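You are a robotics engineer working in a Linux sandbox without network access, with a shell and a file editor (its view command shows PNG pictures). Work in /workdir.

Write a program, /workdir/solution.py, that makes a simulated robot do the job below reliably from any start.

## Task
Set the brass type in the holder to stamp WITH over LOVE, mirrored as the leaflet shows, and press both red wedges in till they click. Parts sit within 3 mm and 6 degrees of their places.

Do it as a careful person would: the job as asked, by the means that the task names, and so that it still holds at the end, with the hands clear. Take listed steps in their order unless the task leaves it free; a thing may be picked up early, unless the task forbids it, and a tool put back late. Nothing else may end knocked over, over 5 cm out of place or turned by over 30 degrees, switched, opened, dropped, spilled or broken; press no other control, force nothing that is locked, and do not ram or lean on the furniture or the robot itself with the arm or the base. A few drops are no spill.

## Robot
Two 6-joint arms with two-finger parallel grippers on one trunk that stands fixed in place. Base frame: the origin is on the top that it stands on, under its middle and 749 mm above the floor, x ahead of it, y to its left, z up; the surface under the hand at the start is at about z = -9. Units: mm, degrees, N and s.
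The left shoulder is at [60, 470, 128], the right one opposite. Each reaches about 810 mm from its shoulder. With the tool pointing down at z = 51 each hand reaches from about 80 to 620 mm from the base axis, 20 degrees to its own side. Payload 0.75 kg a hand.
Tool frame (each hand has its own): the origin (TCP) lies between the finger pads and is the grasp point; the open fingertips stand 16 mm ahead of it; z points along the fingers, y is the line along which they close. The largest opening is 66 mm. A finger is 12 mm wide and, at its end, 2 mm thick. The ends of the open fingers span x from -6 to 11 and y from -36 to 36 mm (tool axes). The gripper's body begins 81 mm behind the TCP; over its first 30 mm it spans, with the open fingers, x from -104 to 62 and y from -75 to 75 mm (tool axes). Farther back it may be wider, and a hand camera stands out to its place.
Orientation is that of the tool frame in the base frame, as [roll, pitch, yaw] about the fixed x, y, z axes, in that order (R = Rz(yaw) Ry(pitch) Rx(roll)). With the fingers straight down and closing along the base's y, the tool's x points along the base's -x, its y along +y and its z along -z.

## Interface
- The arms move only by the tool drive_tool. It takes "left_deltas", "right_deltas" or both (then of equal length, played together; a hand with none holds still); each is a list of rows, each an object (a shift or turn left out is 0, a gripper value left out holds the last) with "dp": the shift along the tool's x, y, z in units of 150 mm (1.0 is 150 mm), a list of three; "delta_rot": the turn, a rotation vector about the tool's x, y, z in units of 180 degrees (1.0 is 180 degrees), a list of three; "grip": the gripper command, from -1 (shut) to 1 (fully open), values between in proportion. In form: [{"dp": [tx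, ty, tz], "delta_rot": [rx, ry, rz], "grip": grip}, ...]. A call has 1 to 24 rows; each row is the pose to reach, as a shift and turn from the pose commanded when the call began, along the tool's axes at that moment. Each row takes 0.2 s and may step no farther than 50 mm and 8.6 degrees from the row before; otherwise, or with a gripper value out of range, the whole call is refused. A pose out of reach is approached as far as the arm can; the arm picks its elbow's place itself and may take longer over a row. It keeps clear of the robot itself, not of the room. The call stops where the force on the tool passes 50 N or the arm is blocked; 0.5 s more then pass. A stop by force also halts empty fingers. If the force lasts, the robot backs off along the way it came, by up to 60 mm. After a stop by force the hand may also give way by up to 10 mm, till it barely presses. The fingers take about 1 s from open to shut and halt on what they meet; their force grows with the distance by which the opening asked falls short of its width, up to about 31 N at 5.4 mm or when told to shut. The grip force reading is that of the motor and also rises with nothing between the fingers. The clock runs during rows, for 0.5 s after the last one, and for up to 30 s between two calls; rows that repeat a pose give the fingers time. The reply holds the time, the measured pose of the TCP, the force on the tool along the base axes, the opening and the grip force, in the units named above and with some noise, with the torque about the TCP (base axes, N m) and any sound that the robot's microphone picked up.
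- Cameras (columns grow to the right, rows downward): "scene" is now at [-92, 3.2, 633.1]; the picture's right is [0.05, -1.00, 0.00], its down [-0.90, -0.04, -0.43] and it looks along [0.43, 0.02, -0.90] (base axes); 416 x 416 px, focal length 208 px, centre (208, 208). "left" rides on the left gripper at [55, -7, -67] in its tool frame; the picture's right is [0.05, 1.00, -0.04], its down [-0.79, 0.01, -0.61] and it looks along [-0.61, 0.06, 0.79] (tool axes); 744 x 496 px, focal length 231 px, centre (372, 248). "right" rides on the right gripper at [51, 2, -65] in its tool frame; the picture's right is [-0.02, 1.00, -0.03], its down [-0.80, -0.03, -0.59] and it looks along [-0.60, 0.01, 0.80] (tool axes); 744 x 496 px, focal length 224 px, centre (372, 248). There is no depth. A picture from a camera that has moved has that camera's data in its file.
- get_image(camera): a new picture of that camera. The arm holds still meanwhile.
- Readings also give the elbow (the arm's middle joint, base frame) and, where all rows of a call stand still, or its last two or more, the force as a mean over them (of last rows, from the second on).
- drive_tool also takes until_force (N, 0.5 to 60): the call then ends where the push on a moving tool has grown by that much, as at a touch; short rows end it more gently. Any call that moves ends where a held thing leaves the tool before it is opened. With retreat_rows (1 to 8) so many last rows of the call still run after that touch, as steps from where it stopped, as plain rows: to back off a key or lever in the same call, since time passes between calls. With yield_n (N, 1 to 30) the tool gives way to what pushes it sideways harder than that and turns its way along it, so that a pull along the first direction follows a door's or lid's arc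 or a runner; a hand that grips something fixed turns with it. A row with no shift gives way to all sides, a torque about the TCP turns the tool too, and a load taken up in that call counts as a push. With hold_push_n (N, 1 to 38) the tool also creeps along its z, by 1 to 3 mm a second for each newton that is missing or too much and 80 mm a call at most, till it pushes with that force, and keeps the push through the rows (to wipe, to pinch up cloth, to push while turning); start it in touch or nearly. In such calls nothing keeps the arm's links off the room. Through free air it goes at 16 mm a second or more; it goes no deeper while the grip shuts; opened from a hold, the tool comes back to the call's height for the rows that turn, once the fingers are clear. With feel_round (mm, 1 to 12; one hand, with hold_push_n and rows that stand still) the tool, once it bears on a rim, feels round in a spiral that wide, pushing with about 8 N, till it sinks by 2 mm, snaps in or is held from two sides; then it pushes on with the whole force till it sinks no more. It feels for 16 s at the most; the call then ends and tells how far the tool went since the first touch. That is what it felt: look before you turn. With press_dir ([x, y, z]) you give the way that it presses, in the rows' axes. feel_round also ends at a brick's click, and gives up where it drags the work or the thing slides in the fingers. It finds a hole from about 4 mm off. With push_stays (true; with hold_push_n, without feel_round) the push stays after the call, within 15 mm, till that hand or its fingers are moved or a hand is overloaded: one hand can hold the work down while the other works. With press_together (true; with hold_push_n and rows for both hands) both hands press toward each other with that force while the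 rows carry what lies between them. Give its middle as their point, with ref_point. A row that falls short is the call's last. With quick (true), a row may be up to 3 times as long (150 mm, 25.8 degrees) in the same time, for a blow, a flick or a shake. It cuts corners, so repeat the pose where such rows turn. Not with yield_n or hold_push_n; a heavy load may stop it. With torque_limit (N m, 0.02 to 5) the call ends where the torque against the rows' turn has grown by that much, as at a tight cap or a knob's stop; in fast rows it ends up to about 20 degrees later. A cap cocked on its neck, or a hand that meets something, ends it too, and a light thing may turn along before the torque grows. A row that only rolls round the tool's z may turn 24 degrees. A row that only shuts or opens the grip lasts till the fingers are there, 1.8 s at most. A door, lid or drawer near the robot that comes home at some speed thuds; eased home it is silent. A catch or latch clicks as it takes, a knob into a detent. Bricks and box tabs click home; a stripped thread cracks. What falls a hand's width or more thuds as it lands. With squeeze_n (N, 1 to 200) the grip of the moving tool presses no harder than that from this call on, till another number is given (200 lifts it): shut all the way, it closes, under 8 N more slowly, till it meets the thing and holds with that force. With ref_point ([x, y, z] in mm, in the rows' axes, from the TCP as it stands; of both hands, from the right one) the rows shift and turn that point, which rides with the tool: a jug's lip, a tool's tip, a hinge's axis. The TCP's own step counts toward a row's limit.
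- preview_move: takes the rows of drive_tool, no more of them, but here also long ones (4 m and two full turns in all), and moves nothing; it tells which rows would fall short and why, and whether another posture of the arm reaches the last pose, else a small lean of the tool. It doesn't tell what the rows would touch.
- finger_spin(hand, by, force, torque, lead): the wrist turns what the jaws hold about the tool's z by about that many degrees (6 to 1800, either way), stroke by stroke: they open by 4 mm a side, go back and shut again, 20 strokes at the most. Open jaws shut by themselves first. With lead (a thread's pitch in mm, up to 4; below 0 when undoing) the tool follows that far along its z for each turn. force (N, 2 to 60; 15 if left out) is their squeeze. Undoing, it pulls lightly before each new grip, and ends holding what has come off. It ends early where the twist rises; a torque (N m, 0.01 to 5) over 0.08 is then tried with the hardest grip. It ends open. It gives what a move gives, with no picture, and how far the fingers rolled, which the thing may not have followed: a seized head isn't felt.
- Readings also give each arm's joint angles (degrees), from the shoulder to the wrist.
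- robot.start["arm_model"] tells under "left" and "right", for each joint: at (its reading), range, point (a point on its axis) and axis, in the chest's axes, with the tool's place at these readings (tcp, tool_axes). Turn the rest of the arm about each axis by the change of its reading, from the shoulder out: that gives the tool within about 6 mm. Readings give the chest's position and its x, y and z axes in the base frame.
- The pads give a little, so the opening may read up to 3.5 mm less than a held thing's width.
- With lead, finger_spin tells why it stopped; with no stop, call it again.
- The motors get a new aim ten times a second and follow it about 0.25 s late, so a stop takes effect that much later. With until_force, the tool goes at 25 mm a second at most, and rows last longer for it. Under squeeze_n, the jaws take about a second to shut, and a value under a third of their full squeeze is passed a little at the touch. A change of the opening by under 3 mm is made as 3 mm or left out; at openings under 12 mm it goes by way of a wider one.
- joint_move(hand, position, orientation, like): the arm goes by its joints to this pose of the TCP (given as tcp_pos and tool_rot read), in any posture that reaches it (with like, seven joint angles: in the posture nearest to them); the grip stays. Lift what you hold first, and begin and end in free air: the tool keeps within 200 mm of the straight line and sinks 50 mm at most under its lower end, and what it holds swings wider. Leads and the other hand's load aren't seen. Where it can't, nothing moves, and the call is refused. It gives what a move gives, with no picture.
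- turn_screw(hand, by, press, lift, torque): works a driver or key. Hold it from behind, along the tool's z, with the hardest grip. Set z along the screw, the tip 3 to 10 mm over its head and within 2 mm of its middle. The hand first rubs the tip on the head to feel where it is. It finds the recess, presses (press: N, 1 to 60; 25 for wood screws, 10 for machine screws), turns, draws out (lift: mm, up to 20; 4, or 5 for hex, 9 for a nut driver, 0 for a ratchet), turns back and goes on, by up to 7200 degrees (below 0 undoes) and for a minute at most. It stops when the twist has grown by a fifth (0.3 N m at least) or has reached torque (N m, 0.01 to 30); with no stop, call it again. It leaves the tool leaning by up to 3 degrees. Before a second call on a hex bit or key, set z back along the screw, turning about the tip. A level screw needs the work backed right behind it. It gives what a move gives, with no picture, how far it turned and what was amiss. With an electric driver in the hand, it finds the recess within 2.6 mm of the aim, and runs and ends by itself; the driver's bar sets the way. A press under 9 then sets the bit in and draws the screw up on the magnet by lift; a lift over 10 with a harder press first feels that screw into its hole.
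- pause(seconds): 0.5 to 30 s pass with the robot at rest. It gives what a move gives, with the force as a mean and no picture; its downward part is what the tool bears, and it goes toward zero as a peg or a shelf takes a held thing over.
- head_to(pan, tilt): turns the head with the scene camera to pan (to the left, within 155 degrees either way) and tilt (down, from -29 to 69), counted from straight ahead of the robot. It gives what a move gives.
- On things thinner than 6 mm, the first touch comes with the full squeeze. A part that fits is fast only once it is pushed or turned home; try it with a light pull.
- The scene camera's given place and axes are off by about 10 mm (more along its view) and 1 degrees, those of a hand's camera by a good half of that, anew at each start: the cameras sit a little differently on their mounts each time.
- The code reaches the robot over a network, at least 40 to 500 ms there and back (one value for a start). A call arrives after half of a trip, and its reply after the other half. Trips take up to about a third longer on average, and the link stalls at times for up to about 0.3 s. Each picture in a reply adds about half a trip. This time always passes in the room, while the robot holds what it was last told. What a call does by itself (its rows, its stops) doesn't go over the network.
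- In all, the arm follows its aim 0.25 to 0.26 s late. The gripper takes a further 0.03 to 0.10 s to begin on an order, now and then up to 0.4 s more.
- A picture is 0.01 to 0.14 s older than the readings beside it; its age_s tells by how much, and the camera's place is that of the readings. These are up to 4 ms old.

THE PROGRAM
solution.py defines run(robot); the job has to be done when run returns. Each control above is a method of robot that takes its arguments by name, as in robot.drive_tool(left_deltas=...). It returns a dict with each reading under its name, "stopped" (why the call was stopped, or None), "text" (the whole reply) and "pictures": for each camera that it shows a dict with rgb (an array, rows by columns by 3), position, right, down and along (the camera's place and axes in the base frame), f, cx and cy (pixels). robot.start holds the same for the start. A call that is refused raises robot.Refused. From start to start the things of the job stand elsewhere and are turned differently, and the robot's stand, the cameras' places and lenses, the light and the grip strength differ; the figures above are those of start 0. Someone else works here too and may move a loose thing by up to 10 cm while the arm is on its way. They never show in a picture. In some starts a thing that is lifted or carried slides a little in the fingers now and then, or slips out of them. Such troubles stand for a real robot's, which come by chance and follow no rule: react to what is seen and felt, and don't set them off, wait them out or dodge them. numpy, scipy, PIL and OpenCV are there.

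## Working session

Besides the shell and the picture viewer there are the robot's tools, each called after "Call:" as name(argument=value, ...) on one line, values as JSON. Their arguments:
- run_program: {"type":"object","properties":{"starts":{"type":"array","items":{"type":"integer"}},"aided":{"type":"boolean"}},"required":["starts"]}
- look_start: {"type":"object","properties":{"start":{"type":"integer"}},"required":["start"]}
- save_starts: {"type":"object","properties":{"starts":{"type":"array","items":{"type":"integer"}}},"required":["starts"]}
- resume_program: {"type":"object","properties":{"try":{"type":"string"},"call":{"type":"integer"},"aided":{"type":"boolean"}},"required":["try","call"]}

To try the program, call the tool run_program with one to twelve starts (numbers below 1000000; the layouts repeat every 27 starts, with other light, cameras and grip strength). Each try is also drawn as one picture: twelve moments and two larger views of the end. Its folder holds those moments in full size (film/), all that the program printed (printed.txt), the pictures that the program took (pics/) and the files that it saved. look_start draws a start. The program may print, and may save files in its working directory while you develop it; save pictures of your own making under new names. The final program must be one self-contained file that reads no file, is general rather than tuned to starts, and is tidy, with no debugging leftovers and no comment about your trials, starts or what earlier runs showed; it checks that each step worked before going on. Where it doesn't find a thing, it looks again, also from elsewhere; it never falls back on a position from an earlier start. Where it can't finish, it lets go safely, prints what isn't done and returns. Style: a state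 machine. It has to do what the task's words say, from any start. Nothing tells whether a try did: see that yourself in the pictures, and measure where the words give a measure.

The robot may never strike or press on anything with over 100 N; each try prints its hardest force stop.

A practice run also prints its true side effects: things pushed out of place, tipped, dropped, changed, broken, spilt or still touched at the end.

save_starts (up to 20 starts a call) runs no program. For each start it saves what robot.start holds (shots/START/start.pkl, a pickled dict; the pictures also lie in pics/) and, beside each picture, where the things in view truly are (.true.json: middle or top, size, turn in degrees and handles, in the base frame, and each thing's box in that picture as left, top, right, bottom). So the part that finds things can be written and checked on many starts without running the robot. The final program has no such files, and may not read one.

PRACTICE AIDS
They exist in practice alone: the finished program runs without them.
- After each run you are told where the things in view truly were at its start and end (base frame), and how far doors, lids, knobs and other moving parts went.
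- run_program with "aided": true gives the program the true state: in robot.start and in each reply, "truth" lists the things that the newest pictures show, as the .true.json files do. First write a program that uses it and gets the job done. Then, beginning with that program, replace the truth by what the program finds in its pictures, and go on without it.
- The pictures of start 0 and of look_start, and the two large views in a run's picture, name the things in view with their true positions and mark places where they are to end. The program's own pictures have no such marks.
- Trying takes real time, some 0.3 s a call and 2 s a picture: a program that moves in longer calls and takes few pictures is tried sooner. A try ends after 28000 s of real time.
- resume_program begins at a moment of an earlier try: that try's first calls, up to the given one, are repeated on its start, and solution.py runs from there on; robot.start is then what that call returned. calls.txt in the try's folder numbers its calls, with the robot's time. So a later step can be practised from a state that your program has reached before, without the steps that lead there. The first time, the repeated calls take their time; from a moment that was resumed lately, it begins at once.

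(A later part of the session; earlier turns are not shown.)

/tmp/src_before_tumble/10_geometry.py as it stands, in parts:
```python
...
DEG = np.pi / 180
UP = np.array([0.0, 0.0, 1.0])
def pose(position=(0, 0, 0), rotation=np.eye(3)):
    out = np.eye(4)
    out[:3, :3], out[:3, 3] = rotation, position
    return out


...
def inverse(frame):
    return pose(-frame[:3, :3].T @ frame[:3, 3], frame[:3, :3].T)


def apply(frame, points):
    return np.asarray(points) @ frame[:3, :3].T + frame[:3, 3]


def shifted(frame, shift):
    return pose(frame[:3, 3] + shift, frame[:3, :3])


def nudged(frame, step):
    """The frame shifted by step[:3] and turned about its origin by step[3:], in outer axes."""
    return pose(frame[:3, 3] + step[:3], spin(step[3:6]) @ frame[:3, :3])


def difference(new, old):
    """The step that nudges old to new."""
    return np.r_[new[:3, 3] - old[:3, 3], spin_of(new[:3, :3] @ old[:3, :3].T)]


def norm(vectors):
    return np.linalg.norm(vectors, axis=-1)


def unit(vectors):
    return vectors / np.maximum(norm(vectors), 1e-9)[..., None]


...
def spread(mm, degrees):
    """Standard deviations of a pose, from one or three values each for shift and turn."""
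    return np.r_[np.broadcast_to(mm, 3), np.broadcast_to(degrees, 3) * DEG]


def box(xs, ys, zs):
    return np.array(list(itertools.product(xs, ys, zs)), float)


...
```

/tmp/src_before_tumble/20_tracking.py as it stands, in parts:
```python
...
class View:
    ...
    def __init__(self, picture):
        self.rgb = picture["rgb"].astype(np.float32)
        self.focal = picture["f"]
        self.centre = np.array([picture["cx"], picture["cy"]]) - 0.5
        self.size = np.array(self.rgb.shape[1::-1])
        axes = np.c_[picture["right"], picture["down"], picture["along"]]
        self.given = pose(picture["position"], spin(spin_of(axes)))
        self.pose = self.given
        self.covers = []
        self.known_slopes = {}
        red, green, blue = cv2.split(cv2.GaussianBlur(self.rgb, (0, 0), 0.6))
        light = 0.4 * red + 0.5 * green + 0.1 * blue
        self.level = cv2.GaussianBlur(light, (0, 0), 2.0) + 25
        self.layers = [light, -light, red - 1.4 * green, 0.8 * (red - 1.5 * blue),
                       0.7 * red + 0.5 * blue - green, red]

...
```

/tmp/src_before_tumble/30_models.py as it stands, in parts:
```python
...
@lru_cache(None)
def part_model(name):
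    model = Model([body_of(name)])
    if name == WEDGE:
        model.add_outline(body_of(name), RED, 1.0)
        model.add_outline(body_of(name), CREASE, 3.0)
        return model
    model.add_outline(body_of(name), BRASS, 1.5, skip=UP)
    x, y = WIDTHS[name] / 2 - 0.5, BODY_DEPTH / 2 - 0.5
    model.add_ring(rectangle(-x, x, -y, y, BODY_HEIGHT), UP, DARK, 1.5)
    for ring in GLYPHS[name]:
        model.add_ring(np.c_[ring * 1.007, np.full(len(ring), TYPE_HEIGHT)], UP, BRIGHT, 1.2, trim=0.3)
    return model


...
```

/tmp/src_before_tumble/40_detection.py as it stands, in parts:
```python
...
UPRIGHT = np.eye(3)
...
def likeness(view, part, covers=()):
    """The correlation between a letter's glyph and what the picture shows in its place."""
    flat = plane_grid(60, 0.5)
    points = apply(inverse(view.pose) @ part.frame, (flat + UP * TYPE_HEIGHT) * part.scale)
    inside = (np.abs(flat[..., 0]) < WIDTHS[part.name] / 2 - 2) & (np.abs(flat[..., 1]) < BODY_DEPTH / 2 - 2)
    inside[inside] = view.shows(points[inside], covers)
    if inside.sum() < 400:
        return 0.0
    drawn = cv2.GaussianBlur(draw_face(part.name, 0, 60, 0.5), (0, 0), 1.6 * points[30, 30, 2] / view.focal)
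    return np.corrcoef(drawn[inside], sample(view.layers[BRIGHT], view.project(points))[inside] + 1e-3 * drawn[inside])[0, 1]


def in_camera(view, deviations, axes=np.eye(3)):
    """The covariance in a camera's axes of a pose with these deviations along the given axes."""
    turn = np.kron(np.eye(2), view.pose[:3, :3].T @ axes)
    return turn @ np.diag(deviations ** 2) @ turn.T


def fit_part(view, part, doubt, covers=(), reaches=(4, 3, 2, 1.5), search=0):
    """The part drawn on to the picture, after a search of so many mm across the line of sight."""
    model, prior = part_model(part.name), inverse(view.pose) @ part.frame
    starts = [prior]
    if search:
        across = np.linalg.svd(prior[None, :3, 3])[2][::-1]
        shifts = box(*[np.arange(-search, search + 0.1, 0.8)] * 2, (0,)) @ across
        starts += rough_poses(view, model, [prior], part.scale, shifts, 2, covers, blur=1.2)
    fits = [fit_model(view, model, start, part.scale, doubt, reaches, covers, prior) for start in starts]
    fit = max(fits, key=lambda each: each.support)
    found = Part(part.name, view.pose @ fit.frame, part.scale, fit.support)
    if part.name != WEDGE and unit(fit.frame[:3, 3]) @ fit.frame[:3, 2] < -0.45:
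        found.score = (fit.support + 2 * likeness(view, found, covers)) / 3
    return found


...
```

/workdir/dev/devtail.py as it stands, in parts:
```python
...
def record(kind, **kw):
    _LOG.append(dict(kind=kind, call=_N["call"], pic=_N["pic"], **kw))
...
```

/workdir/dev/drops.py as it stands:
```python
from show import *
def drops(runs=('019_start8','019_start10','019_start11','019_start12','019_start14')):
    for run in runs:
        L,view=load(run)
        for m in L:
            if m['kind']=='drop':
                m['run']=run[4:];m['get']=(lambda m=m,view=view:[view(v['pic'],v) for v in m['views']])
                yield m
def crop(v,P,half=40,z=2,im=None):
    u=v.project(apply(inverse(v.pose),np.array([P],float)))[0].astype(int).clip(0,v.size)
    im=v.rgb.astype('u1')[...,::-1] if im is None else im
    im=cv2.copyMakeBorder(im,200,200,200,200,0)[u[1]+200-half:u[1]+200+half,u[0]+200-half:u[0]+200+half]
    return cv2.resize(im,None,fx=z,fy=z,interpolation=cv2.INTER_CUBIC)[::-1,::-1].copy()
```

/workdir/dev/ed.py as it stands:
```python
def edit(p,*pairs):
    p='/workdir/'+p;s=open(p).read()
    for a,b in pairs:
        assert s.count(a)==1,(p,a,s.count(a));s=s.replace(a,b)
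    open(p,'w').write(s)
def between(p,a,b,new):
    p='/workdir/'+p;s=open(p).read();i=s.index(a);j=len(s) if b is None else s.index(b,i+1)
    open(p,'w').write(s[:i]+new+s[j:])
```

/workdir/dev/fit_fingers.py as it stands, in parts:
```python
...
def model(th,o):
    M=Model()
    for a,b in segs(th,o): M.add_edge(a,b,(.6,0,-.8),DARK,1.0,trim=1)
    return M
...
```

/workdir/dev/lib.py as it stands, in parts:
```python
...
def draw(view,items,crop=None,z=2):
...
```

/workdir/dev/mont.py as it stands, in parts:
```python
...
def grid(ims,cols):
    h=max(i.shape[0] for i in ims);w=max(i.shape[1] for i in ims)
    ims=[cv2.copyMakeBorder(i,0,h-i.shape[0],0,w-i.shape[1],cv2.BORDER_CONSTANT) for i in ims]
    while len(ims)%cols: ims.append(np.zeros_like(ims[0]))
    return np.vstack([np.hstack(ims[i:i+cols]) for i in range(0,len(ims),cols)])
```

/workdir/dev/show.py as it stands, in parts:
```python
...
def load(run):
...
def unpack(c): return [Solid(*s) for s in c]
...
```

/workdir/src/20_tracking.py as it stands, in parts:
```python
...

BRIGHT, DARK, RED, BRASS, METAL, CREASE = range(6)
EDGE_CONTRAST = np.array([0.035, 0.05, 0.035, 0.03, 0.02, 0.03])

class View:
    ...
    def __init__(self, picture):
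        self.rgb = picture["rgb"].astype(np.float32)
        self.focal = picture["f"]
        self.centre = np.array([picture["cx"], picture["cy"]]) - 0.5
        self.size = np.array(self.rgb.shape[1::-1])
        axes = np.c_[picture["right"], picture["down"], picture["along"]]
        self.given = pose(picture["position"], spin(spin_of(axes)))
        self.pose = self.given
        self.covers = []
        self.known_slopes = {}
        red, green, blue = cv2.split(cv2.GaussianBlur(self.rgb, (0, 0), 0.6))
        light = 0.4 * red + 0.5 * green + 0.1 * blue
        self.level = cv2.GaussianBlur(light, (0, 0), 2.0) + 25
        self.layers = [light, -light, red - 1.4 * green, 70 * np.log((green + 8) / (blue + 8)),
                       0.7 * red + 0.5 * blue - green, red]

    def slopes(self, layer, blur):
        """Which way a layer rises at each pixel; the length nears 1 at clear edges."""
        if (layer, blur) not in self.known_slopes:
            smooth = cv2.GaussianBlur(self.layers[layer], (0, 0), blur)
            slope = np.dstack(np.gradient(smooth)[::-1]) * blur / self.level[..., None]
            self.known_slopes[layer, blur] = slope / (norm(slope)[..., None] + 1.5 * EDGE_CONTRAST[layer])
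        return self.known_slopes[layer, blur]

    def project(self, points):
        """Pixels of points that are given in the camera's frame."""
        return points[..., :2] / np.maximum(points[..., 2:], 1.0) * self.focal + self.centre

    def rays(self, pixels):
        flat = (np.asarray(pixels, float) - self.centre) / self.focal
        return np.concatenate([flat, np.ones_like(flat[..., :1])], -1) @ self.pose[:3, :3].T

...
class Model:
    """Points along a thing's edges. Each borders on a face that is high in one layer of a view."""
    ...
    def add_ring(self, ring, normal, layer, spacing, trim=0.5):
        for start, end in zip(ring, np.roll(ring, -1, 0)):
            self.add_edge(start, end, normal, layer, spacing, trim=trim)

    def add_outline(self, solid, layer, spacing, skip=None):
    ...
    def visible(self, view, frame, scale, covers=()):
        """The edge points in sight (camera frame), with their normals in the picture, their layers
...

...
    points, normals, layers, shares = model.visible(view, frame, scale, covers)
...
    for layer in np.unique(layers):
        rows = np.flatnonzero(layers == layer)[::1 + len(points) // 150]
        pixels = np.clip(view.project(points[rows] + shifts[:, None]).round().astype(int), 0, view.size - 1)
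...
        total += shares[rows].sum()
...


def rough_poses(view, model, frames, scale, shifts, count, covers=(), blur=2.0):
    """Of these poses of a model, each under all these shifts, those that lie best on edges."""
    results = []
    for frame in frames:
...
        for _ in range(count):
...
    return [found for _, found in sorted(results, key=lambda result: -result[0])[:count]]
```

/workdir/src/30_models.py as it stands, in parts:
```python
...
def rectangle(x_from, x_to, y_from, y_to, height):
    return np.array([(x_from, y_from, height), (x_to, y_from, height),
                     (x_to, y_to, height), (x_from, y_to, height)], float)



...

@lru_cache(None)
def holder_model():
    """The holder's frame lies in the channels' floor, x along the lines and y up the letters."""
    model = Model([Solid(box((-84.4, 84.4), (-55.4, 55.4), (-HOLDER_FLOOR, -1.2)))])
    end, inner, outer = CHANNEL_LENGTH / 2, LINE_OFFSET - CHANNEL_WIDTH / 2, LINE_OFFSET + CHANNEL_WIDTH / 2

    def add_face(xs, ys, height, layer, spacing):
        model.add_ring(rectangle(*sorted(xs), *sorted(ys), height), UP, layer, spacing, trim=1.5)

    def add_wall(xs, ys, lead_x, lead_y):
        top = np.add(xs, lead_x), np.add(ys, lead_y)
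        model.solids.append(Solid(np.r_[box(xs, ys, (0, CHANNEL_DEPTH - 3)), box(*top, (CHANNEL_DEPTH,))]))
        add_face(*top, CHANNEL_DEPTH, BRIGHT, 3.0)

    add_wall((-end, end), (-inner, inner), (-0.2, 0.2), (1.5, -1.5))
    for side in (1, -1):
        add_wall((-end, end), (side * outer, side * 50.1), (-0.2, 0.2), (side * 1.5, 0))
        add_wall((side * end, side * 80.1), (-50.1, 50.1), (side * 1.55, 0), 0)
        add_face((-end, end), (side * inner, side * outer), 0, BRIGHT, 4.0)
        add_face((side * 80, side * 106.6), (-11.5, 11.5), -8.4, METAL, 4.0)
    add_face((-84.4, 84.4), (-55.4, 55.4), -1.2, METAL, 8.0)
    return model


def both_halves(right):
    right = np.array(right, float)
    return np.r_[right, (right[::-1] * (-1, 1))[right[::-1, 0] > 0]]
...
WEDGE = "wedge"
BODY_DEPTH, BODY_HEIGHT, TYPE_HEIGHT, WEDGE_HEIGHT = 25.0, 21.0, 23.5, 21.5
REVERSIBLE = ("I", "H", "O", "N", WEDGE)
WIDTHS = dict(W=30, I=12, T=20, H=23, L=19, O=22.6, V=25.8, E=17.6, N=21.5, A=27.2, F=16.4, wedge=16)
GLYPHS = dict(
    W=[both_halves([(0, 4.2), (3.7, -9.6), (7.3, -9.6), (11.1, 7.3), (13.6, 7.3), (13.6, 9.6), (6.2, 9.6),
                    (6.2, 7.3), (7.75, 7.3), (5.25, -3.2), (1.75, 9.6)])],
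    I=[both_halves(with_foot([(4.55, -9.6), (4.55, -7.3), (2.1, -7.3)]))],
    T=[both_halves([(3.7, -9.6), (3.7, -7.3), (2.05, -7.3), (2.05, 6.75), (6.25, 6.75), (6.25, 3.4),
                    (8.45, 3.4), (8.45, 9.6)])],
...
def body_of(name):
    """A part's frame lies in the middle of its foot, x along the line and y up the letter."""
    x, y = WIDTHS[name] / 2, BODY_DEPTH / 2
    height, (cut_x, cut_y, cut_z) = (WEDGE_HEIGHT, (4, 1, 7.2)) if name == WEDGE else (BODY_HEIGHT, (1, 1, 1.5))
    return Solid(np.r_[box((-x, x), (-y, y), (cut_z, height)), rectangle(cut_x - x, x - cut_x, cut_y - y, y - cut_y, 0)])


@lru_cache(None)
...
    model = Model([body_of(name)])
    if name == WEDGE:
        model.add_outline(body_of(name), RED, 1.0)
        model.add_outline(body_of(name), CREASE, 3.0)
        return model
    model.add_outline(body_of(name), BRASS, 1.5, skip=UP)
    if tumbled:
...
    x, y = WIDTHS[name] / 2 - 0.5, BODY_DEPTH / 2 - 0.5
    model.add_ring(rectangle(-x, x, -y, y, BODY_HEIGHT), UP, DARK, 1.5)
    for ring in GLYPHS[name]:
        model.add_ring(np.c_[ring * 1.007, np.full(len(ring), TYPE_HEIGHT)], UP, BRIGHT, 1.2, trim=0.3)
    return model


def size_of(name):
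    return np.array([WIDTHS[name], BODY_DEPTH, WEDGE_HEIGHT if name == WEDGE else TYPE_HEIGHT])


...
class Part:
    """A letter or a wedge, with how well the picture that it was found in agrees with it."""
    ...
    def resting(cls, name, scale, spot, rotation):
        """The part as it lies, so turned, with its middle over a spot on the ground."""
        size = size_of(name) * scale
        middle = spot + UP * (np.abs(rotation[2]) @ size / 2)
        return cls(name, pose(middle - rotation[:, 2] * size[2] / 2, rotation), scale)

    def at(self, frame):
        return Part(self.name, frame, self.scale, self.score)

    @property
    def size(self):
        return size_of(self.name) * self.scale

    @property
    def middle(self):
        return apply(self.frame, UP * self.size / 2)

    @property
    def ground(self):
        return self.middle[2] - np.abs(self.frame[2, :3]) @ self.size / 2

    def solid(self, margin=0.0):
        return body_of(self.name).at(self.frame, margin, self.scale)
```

View /tmp/m.png

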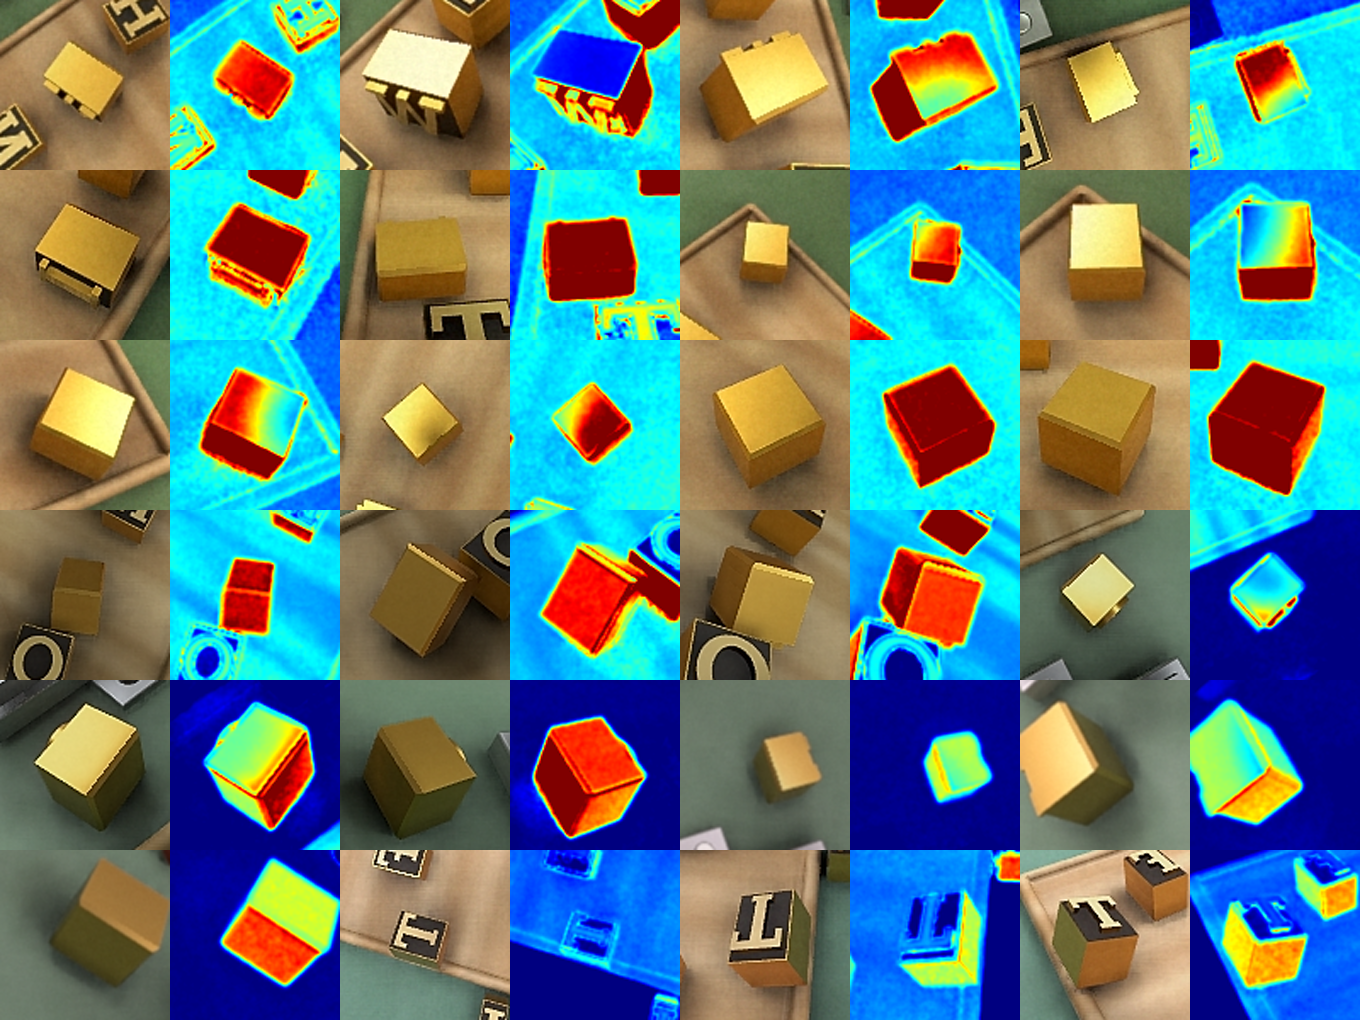

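```bash
cd /workdir/dev && cp -r ../src /tmp/src_before_tumble && cat > e2.py <<'E'
from ed import *
edit('src/20_tracking.py',
("BRIGHT, DARK, RED, BRASS, METAL, CREASE = range(6)\nEDGE_CONTRAST = np.array([0.035, 0.05, 0.035, 0.03, 0.02, 0.03])",
 "BRIGHT, DARK, RED, BRASS, METAL, CREASE = range(6)\nEDGE_CONTRAST = np.array([0.035, 0.05, 0.035, 0.03, 0.02, 0.03])"),
("0.8 * (red - 1.5 * blue),","70 * np.log((green + 8) / (blue + 8)),"))
between('src/20_tracking.py','def rough_poses',None,'''def edge_scores(view, model, frame, scale, shifts, covers, blur):
    """How well a model lies on the picture's edges under each of these shifts."""
    points, normals, layers, shares = model.visible(view, frame, scale, covers)
    scores, total = np.zeros(len(shifts)), 3.0
    for layer in np.unique(layers):
        rows = np.flatnonzero(layers == layer)[::1 + len(points) // 150]
        pixels = np.clip(view.project(points[rows] + shifts[:, None]).round().astype(int), 0, view.size - 1)
        rises = np.sum(view.slopes(layer, blur)[pixels[..., 1], pixels[..., 0]] * normals[rows], 2)
        scores += (np.abs(rises) if layer == CREASE else rises) @ shares[rows]
        total += shares[rows].sum()
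    return scores / total


def rough_poses(view, model, frames, scale, shifts, count, covers=(), blur=2.0):
    """Of these poses of a model, each under all these shifts, those that lie best on edges."""
    results = []
    for frame in frames:
        scores = edge_scores(view, model, frame, scale, shifts, covers, blur)
        for _ in range(count):
            best = np.argmax(scores)
            results.append((scores[best], shifted(frame, shifts[best])))
            scores[norm(shifts - shifts[best]) < 3] = -np.inf
    return [found for _, found in sorted(results, key=lambda result: -result[0])[:count]]
''')
edit('src/30_models.py',
("""    model.add_outline(body_of(name), BRASS, 1.5, skip=UP)
""","""    model.add_outline(body_of(name), BRASS, 1.5, skip=UP)
    if tumbled:
        model.add_outline(body_of(name), CREASE, 3.0, skip=UP)
"""),("def part_model(name):","def part_model(name, tumbled=False):"))
E
python3 e2.py && cat > refit.py <<'E'
# re-runs recorded single-view fits with the present code and compares
from show import *
import collections
R=collections.defaultdict(list)
for run in sys.argv[1:]:
    L,view=load(run);seen=set()
    for f in L:
        if f['kind']=='fit' and f['who'] in('track_part','held_part','seen_in_slot'):
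            v=view(f['pic'],f);p=fit_part(v,Part(f['name'],f['prior'],f['scale']),f['doubt'],unpack(f['covers']),*f['a'],**f['k'])
            d=difference(p.frame,f['frame']);R[f['who'],f['name']==WEDGE].append((f['score'],p.score,norm(d[:3]),norm(d[3:])/DEG,np.arccos(abs(f['frame'][2,:3]).max())/DEG,np.arccos(abs(p.frame[2,:3]).max())/DEG))
for k,a in R.items():
    a=np.array(a);print(k,len(a),'mean',a.mean(0),'min',a.min(0)[:2],'max',a.max(0)[2:])
E
python3 refit.py 018_start4 018_start5 018_start6 018_start8 018_start9
```

```text
('track_part', False) 138 mean [0.95 0.94 0.28 0.29 0.48 0.62] min [0.79 0.78] max [1.48 1.75 2.63 2.63]
('held_part', False) 169 mean [0.91 0.91 0.22 0.21 0.38 0.45] min [0.6  0.48] max [0.51 1.06 2.44 2.44]
('seen_in_slot', False) 80 mean [0.96 0.96 0.17 0.3  1.02 1.1 ] min [0.9 0.9] max [1.25 1.34 2.84 3.02]
('track_part', True) 48 mean [0.95 0.95 0.   0.   0.82 0.82] min [0.86 0.86] max [0.03 0.02 2.51 2.51]
('held_part', True) 55 mean [0.84 0.84 0.   0.   0.52 0.52] min [0.25 0.25] max [0.   0.   1.98 1.98]
('seen_in_slot', True) 20 mean [0.91 0.91 0.01 0.03 2.75 2.75] min [0.81 0.81] max [0.15 0.45 5.17 5.17]
```

```bash
cd /workdir/dev && python3 - <<'E'
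from ed import *
edit('src/20_tracking.py',("70 * np.log((green + 8) / (blue + 8)),","0.2 * red + 0.6 * green - 1.4 * blue,"))
E
python3 refit.py 018_start4 018_start5 018_start6 018_start8 018_start9 | head -3
cat > ../src/42_examine.py <<'E'

# ------------------------------------------------- finding a part in any pose, from several views

BOX_TURNS = Rotation.create_group("O").as_matrix().round()


def tinted(view, name):
    """Which pixels have the colour of this part's sides."""
    red, green, blue = cv2.split(cv2.GaussianBlur(view.rgb, (0, 0), 0.8) + 4)
    if name == WEDGE:
        return (red > 1.75 * green) & (red * blue > 1.25 * green ** 2) & (red > 45)
    yellow = cv2.GaussianBlur(np.log(np.minimum(green, 1.05 * red) / blue), (0, 0), 1.0)
    return (cv2.morphologyEx(yellow, cv2.MORPH_TOPHAT, np.ones((71, 71), np.uint8)) > 0.3) & (yellow > 0.5)


def edge_frames(views, name, spot, count):
    """The rotations whose axes run best along the edges of a part near this spot."""
    planes, weights = [], []
    for view in views:
        pixels = np.argwhere(cv2.dilate(tinted(view, name).astype(np.uint8), np.ones((5, 5), np.uint8)))[:, ::-1]
        pixels = pixels[norm(np.cross(unit(view.rays(pixels)), spot - view.pose[:3, 3])) < 25]
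        for layer in (RED if name == WEDGE else BRASS, CREASE):
            slopes = view.slopes(layer, 1.2)[pixels[:, 1], pixels[:, 0]]
            planes.append(unit(np.cross(view.rays(pixels), view.rays(pixels + unit(slopes[:, ::-1] * (1, -1))))))
            weights.append((norm(slopes) - 0.35).clip(0))
    planes, weights = np.concatenate(planes), np.concatenate(weights)
    planes, weights = planes[weights > 0].astype(np.float32), weights[weights > 0].astype(np.float32)
    turns = Rotation.from_rotvec(box(*[np.arange(-45, 46, 6)] * 3) * DEG).as_matrix()
    along = np.array([np.exp(-(turn.T.astype(np.float32) @ planes.T / 0.07) ** 2) @ weights for turn in turns])
    scores, found = np.sqrt(along).sum(1), []
    for _ in range(count):
        found.append(turns[scores.argmax()])
        scores[np.einsum("aij,bij->ab", turns, found[-1] @ BOX_TURNS).max(1) > 1 + 2 * np.cos(14 * DEG)] = 0
    return found


def turned(part, middle, rotation):
    """The part with this rotation and the middle of its body there."""
    return part.at(pose(middle - rotation[:, 2] * BODY_HEIGHT * part.scale / 2, rotation))


def fit_in_views(views, covers, part, rounds):
    """The part drawn on to several pictures. Its score falls where they disagree, and rises
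    where one of them shows its glyph."""
    for _ in range(rounds):
        fits = [fit_part(view, part, in_camera(view, spread(0.7, 2)), hiding, (4, 2.5, 2)) for view, hiding in zip(views, covers)]
        steps = np.array([difference(fit.frame, part.frame) for fit in fits])
        scores = np.array([fit.score for fit in fits])
        step = np.average(steps, 0, scores.clip(0.05) ** 4)
        part = part.at(nudged(part.frame, step))
    part.score = np.mean(scores * np.exp(-np.sum(((steps - step) / spread(8, 15)) ** 2, 1)))
    if part.name != WEDGE:
        part.score += 0.5 * max(0, *(likeness(view, fit, hiding) - 0.5 for view, fit, hiding in zip(views, fits, covers)))
    return part


def examine(views, solids, guess):
    """The part that lies somehow near a guessed place, with solids that may hide it."""
    covers = [[solid.at(inverse(view.pose)) for solid in solids] for view in views]
    shifts = box(*[np.arange(-12, 12.1, 2)] * 3)
    placed = []
    for frame in edge_frames(views, guess.name, guess.middle, 5):
        for order in itertools.permutations(range(3)):
            part = turned(guess, guess.middle, frame[:, order] * np.linalg.det(frame[:, order]))
            scores = sum(edge_scores(view, block_model(part.name), inverse(view.pose) @ part.frame, part.scale,
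                                     shifts @ view.pose[:3, :3], hiding, 2.0) for view, hiding in zip(views, covers))
            placed.append((scores.max(), guess.middle + shifts[scores.argmax()], part.frame[:3, :3]))
    fits = [fit_in_views(views, covers, turned(guess, middle, rotation * flip), 2)
            for _, middle, rotation in sorted(placed, key=lambda each: -each[0])[:8]
            for flip in ((1, 1, 1), (1, -1, -1), (-1, 1, -1), (-1, -1, 1))[:2 if guess.name in REVERSIBLE else 4]]
    record("examined", fits=fits)  #dev
    return max(fits, key=lambda fit: fit.score)
E
python3 - <<'E'
from ed import *
between('src/30_models.py','@lru_cache(None)\ndef part_model','def size_of','''@lru_cache(None)
def block_model(name):
    model = Model([body_of(name)])
    model.add_outline(body_of(name), RED if name == WEDGE else BRASS, 2.5)
    model.add_outline(body_of(name), CREASE, 8.0)
    return model


@lru_cache(None)
def part_model(name, tumbled=False):
    model = Model([body_of(name)])
    if name == WEDGE:
        model.add_outline(body_of(name), RED, 1.0)
        model.add_outline(body_of(name), CREASE, 3.0)
        return model
    model.add_outline(body_of(name), BRASS, 1.5, skip=UP)
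    if tumbled:
        model.add_outline(body_of(name), CREASE, 4.0, skip=UP)
    x, y = WIDTHS[name] / 2 - 0.5, BODY_DEPTH / 2 - 0.5
    model.add_ring(rectangle(-x, x, -y, y, BODY_HEIGHT), UP, DARK, 1.5)
    for ring in GLYPHS[name]:
        model.add_ring(np.c_[ring * 1.007, np.full(len(ring), TYPE_HEIGHT)], UP, BRIGHT, 1.2, trim=0.3)
    return model


''')
edit('src/30_models.py',("    def solid(self, margin","""    @property
    def tumbled(self):
        return self.frame[2, 2] < 0.8

    def solid(self, margin"""))
edit('src/40_detection.py',("model, prior = part_model(part.name), inverse","model, prior = part_model(part.name, part.tumbled), inverse"),
("""    if inside.sum() < 400:
        return 0.0
""","""    if inside.sum() < 400 or unit(part.middle - view.pose[:3, 3]) @ part.frame[:3, 2] > -0.3:
        return 0.0
"""))
E
cat > t3.py <<'E'
from drops import *
import time,lib
ims=[];sel=sys.argv[1:]
def rec(kind,fits): global FITS;FITS=fits
lib.record=rec
for i,m in enumerate(drops()):
    t=m['truth']
    if (t['tilt']<10 and not sel) or (sel and str(i) not in sel): continue
    V=m['get']()[1:];t0=time.time()
    solids=[s.at(m['holder'],0.3,m['scale']) for s in holder_model().solids if norm(m['holder'][:3,3]-m['aim'])<150]+[Part(*o).solid(.7) for o in m['others'] if 12<norm(Part(*o).middle-m['aim'])<70]
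    g=Part.resting(m['name'],m['scale'],m['aim']-12*UP,UPRIGHT)
    p=examine(V,solids,g)
    alt=max([f.score for f in FITS if f.frame[:3,2]@p.frame[:3,2]<.8])
    print(i,m['run'],m['name'],'true tilt',t['tilt'],f"fit {np.arccos(p.frame[2,2])/DEG:.0f} score {p.score:.2f} alt {alt:.2f}",(p.middle-t['centre']).round(1),f"{time.time()-t0:.0f}s")
    for v in (V if sel else V[:1]):
        fr=inverse(v.pose)@p.frame;u=v.project(apply(inverse(v.pose),p.middle))
        im=draw(v,[(part_model(p.name,True),fr,p.scale,[s.at(inverse(v.pose)) for s in solids])],(u[0]-45,u[1]-45,90,90),2);cv2.putText(im,f"{i} {p.name} {p.score:.2f}",(2,12),0,.45,(255,255,0));ims.append(im)
cv2.imwrite('/tmp/m.png',grid(ims,5 if sel else 7))
E
python3 t3.py
```

```text
('track_part', False) 138 mean [0.95 0.95 0.12 0.25 0.48 0.53] min [0.79 0.79] max [0.71 1.36 2.63 2.63]
('held_part', False) 169 mean [0.91 0.91 0.04 0.08 0.38 0.38] min [0.6  0.61] max [0.66 0.69 2.44 2.44]
('seen_in_slot', False) 80 mean [0.96 0.96 0.07 0.12 1.02 1.01] min [0.9 0.9] max [1.44 3.29 2.84 2.54]
0 start8 W true tilt 90 fit 90 score 0.70 alt 0.63 [-0.4  0.6 -0.1] 3s
1 start8 I true tilt 90 fit 89 score 0.73 alt 0.41 [ 0.5  1.1 -0.4] 2s
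2 start8 T true tilt 180 fit 180 score 0.88 alt 0.67 [-1.2  1.4 -0.4] 3s
3 start8 H true tilt 180 fit 179 score 0.76 alt 0.48 [-0.4  0.2  0.1] 2s
5 start8 V true tilt 180 fit 180 score 0.87 alt 0.50 [ 0.3  1.4 -1.5] 3s
6 start8 E true tilt 180 fit 179 score 0.85 alt 0.61 [-0.5  1.5 -1. ] 3s
7 start8 wedge true tilt 90 fit 90 score 0.86 alt 0.52 [-0.9  0.7 -0.4] 2s
10 start10 T true tilt 137 fit 137 score 0.89 alt 0.74 [-1.7  1.3 -1. ] 2s
12 start10 wedge true tilt 90 fit 89 score 0.82 alt 0.53 [-1.9  1.1 -3.1] 2s
13 start10 L true tilt 90 fit 90 score 0.75 alt 0.61 [-2.9  1.  -3. ] 3s
14 start10 O true tilt 90 fit 89 score 0.92 alt 0.53 [-2.   1.3 -1.3] 3s
15 start10 V true tilt 24 fit 23 score 1.10 alt 0.70 [-2.3  1.1 -2.2] 3s
17 start10 wedge true tilt 90 fit 22 score 0.59 alt 0.51 [-0.1  1.  -6. ] 1s
19 start11 I true tilt 90 fit 90 score 0.70 alt 0.49 [ 3.4 -6.4 -0.6] 2s
20 start11 T true tilt 90 fit 178 score 0.61 alt 0.61 [ 8.  -6.7 -2.2] 3s
21 start11 wedge true tilt 90 fit 89 score 0.87 alt 0.49 [ 5.4 -7.2 -0.4] 2s
22 start11 L true tilt 90 fit 81 score 0.63 alt 0.58 [ 7.3 -9.5 -2.2] 3s
23 start11 O true tilt 90 fit 90 score 0.83 alt 0.53 [ 6.1 -4.8  1.1] 2s
24 start11 V true tilt 90 fit 90 score 0.81 alt 0.48 [ 9.5 -8.5 -0.5] 3s
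26 start12 W true tilt 90 fit 91 score 0.12 alt 0.12 [-10.2  -9.7 -11. ] 3s
28 start12 T true tilt 20 fit 20 score 1.16 alt 0.73 [ 0.5  3.7 -0.8] 3s
32 start12 V true tilt 180 fit 179 score 0.77 alt 0.57 [ 1.1  4.9 -1.6] 3s
35 start14 I true tilt 90 fit 89 score 0.77 alt 0.76 [ 3.8 -2.7 -3.7] 2s
36 start14 T true tilt 90 fit 90 score 0.78 alt 0.69 [ 3.6 -3.7 -3.4] 3s
37 start14 H true tilt 148 fit 148 score 0.74 alt 0.46 [ 2.5 -2.9 -2.7] 3s
38 start14 wedge true tilt 180 fit 179 score 0.88 alt 0.63 [ 1.9 -3.6 -3.6] 2s
39 start14 L true tilt 90 fit 89 score 0.77 alt 0.62 [ 1.9 -3.6 -1.3] 3s
40 start14 O true tilt 90 fit 90 score 0.96 alt 0.54 [ 1.6 -2.8 -2.1] 3s
41 start14 E true tilt 90 fit 90 score 0.69 alt 0.48 [ 3.7 -3.4 -2.1] 3s
```

View /tmp/m.png

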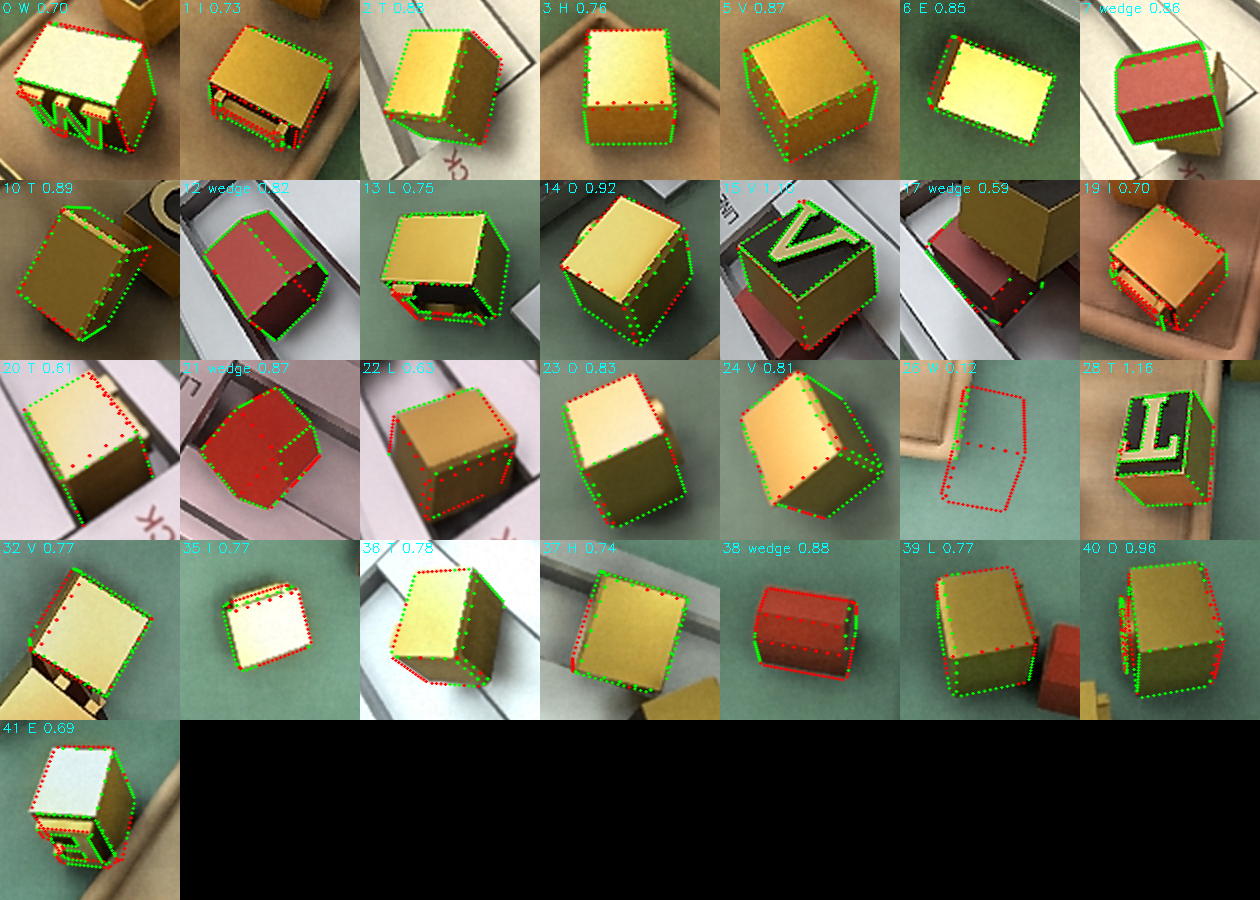

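```bash
cd /workdir/dev && python3 t3.py 0 20 22 35 36
```

```text
0 start8 W true tilt 90 fit 90 score 0.70 alt 0.63 [-0.4  0.6 -0.1] 3s
20 start11 T true tilt 90 fit 178 score 0.61 alt 0.61 [ 8.  -6.7 -2.2] 3s
22 start11 L true tilt 90 fit 81 score 0.63 alt 0.58 [ 7.3 -9.5 -2.2] 3s
35 start14 I true tilt 90 fit 89 score 0.77 alt 0.76 [ 3.8 -2.7 -3.7] 2s
36 start14 T true tilt 90 fit 90 score 0.78 alt 0.69 [ 3.6 -3.7 -3.4] 3s
```

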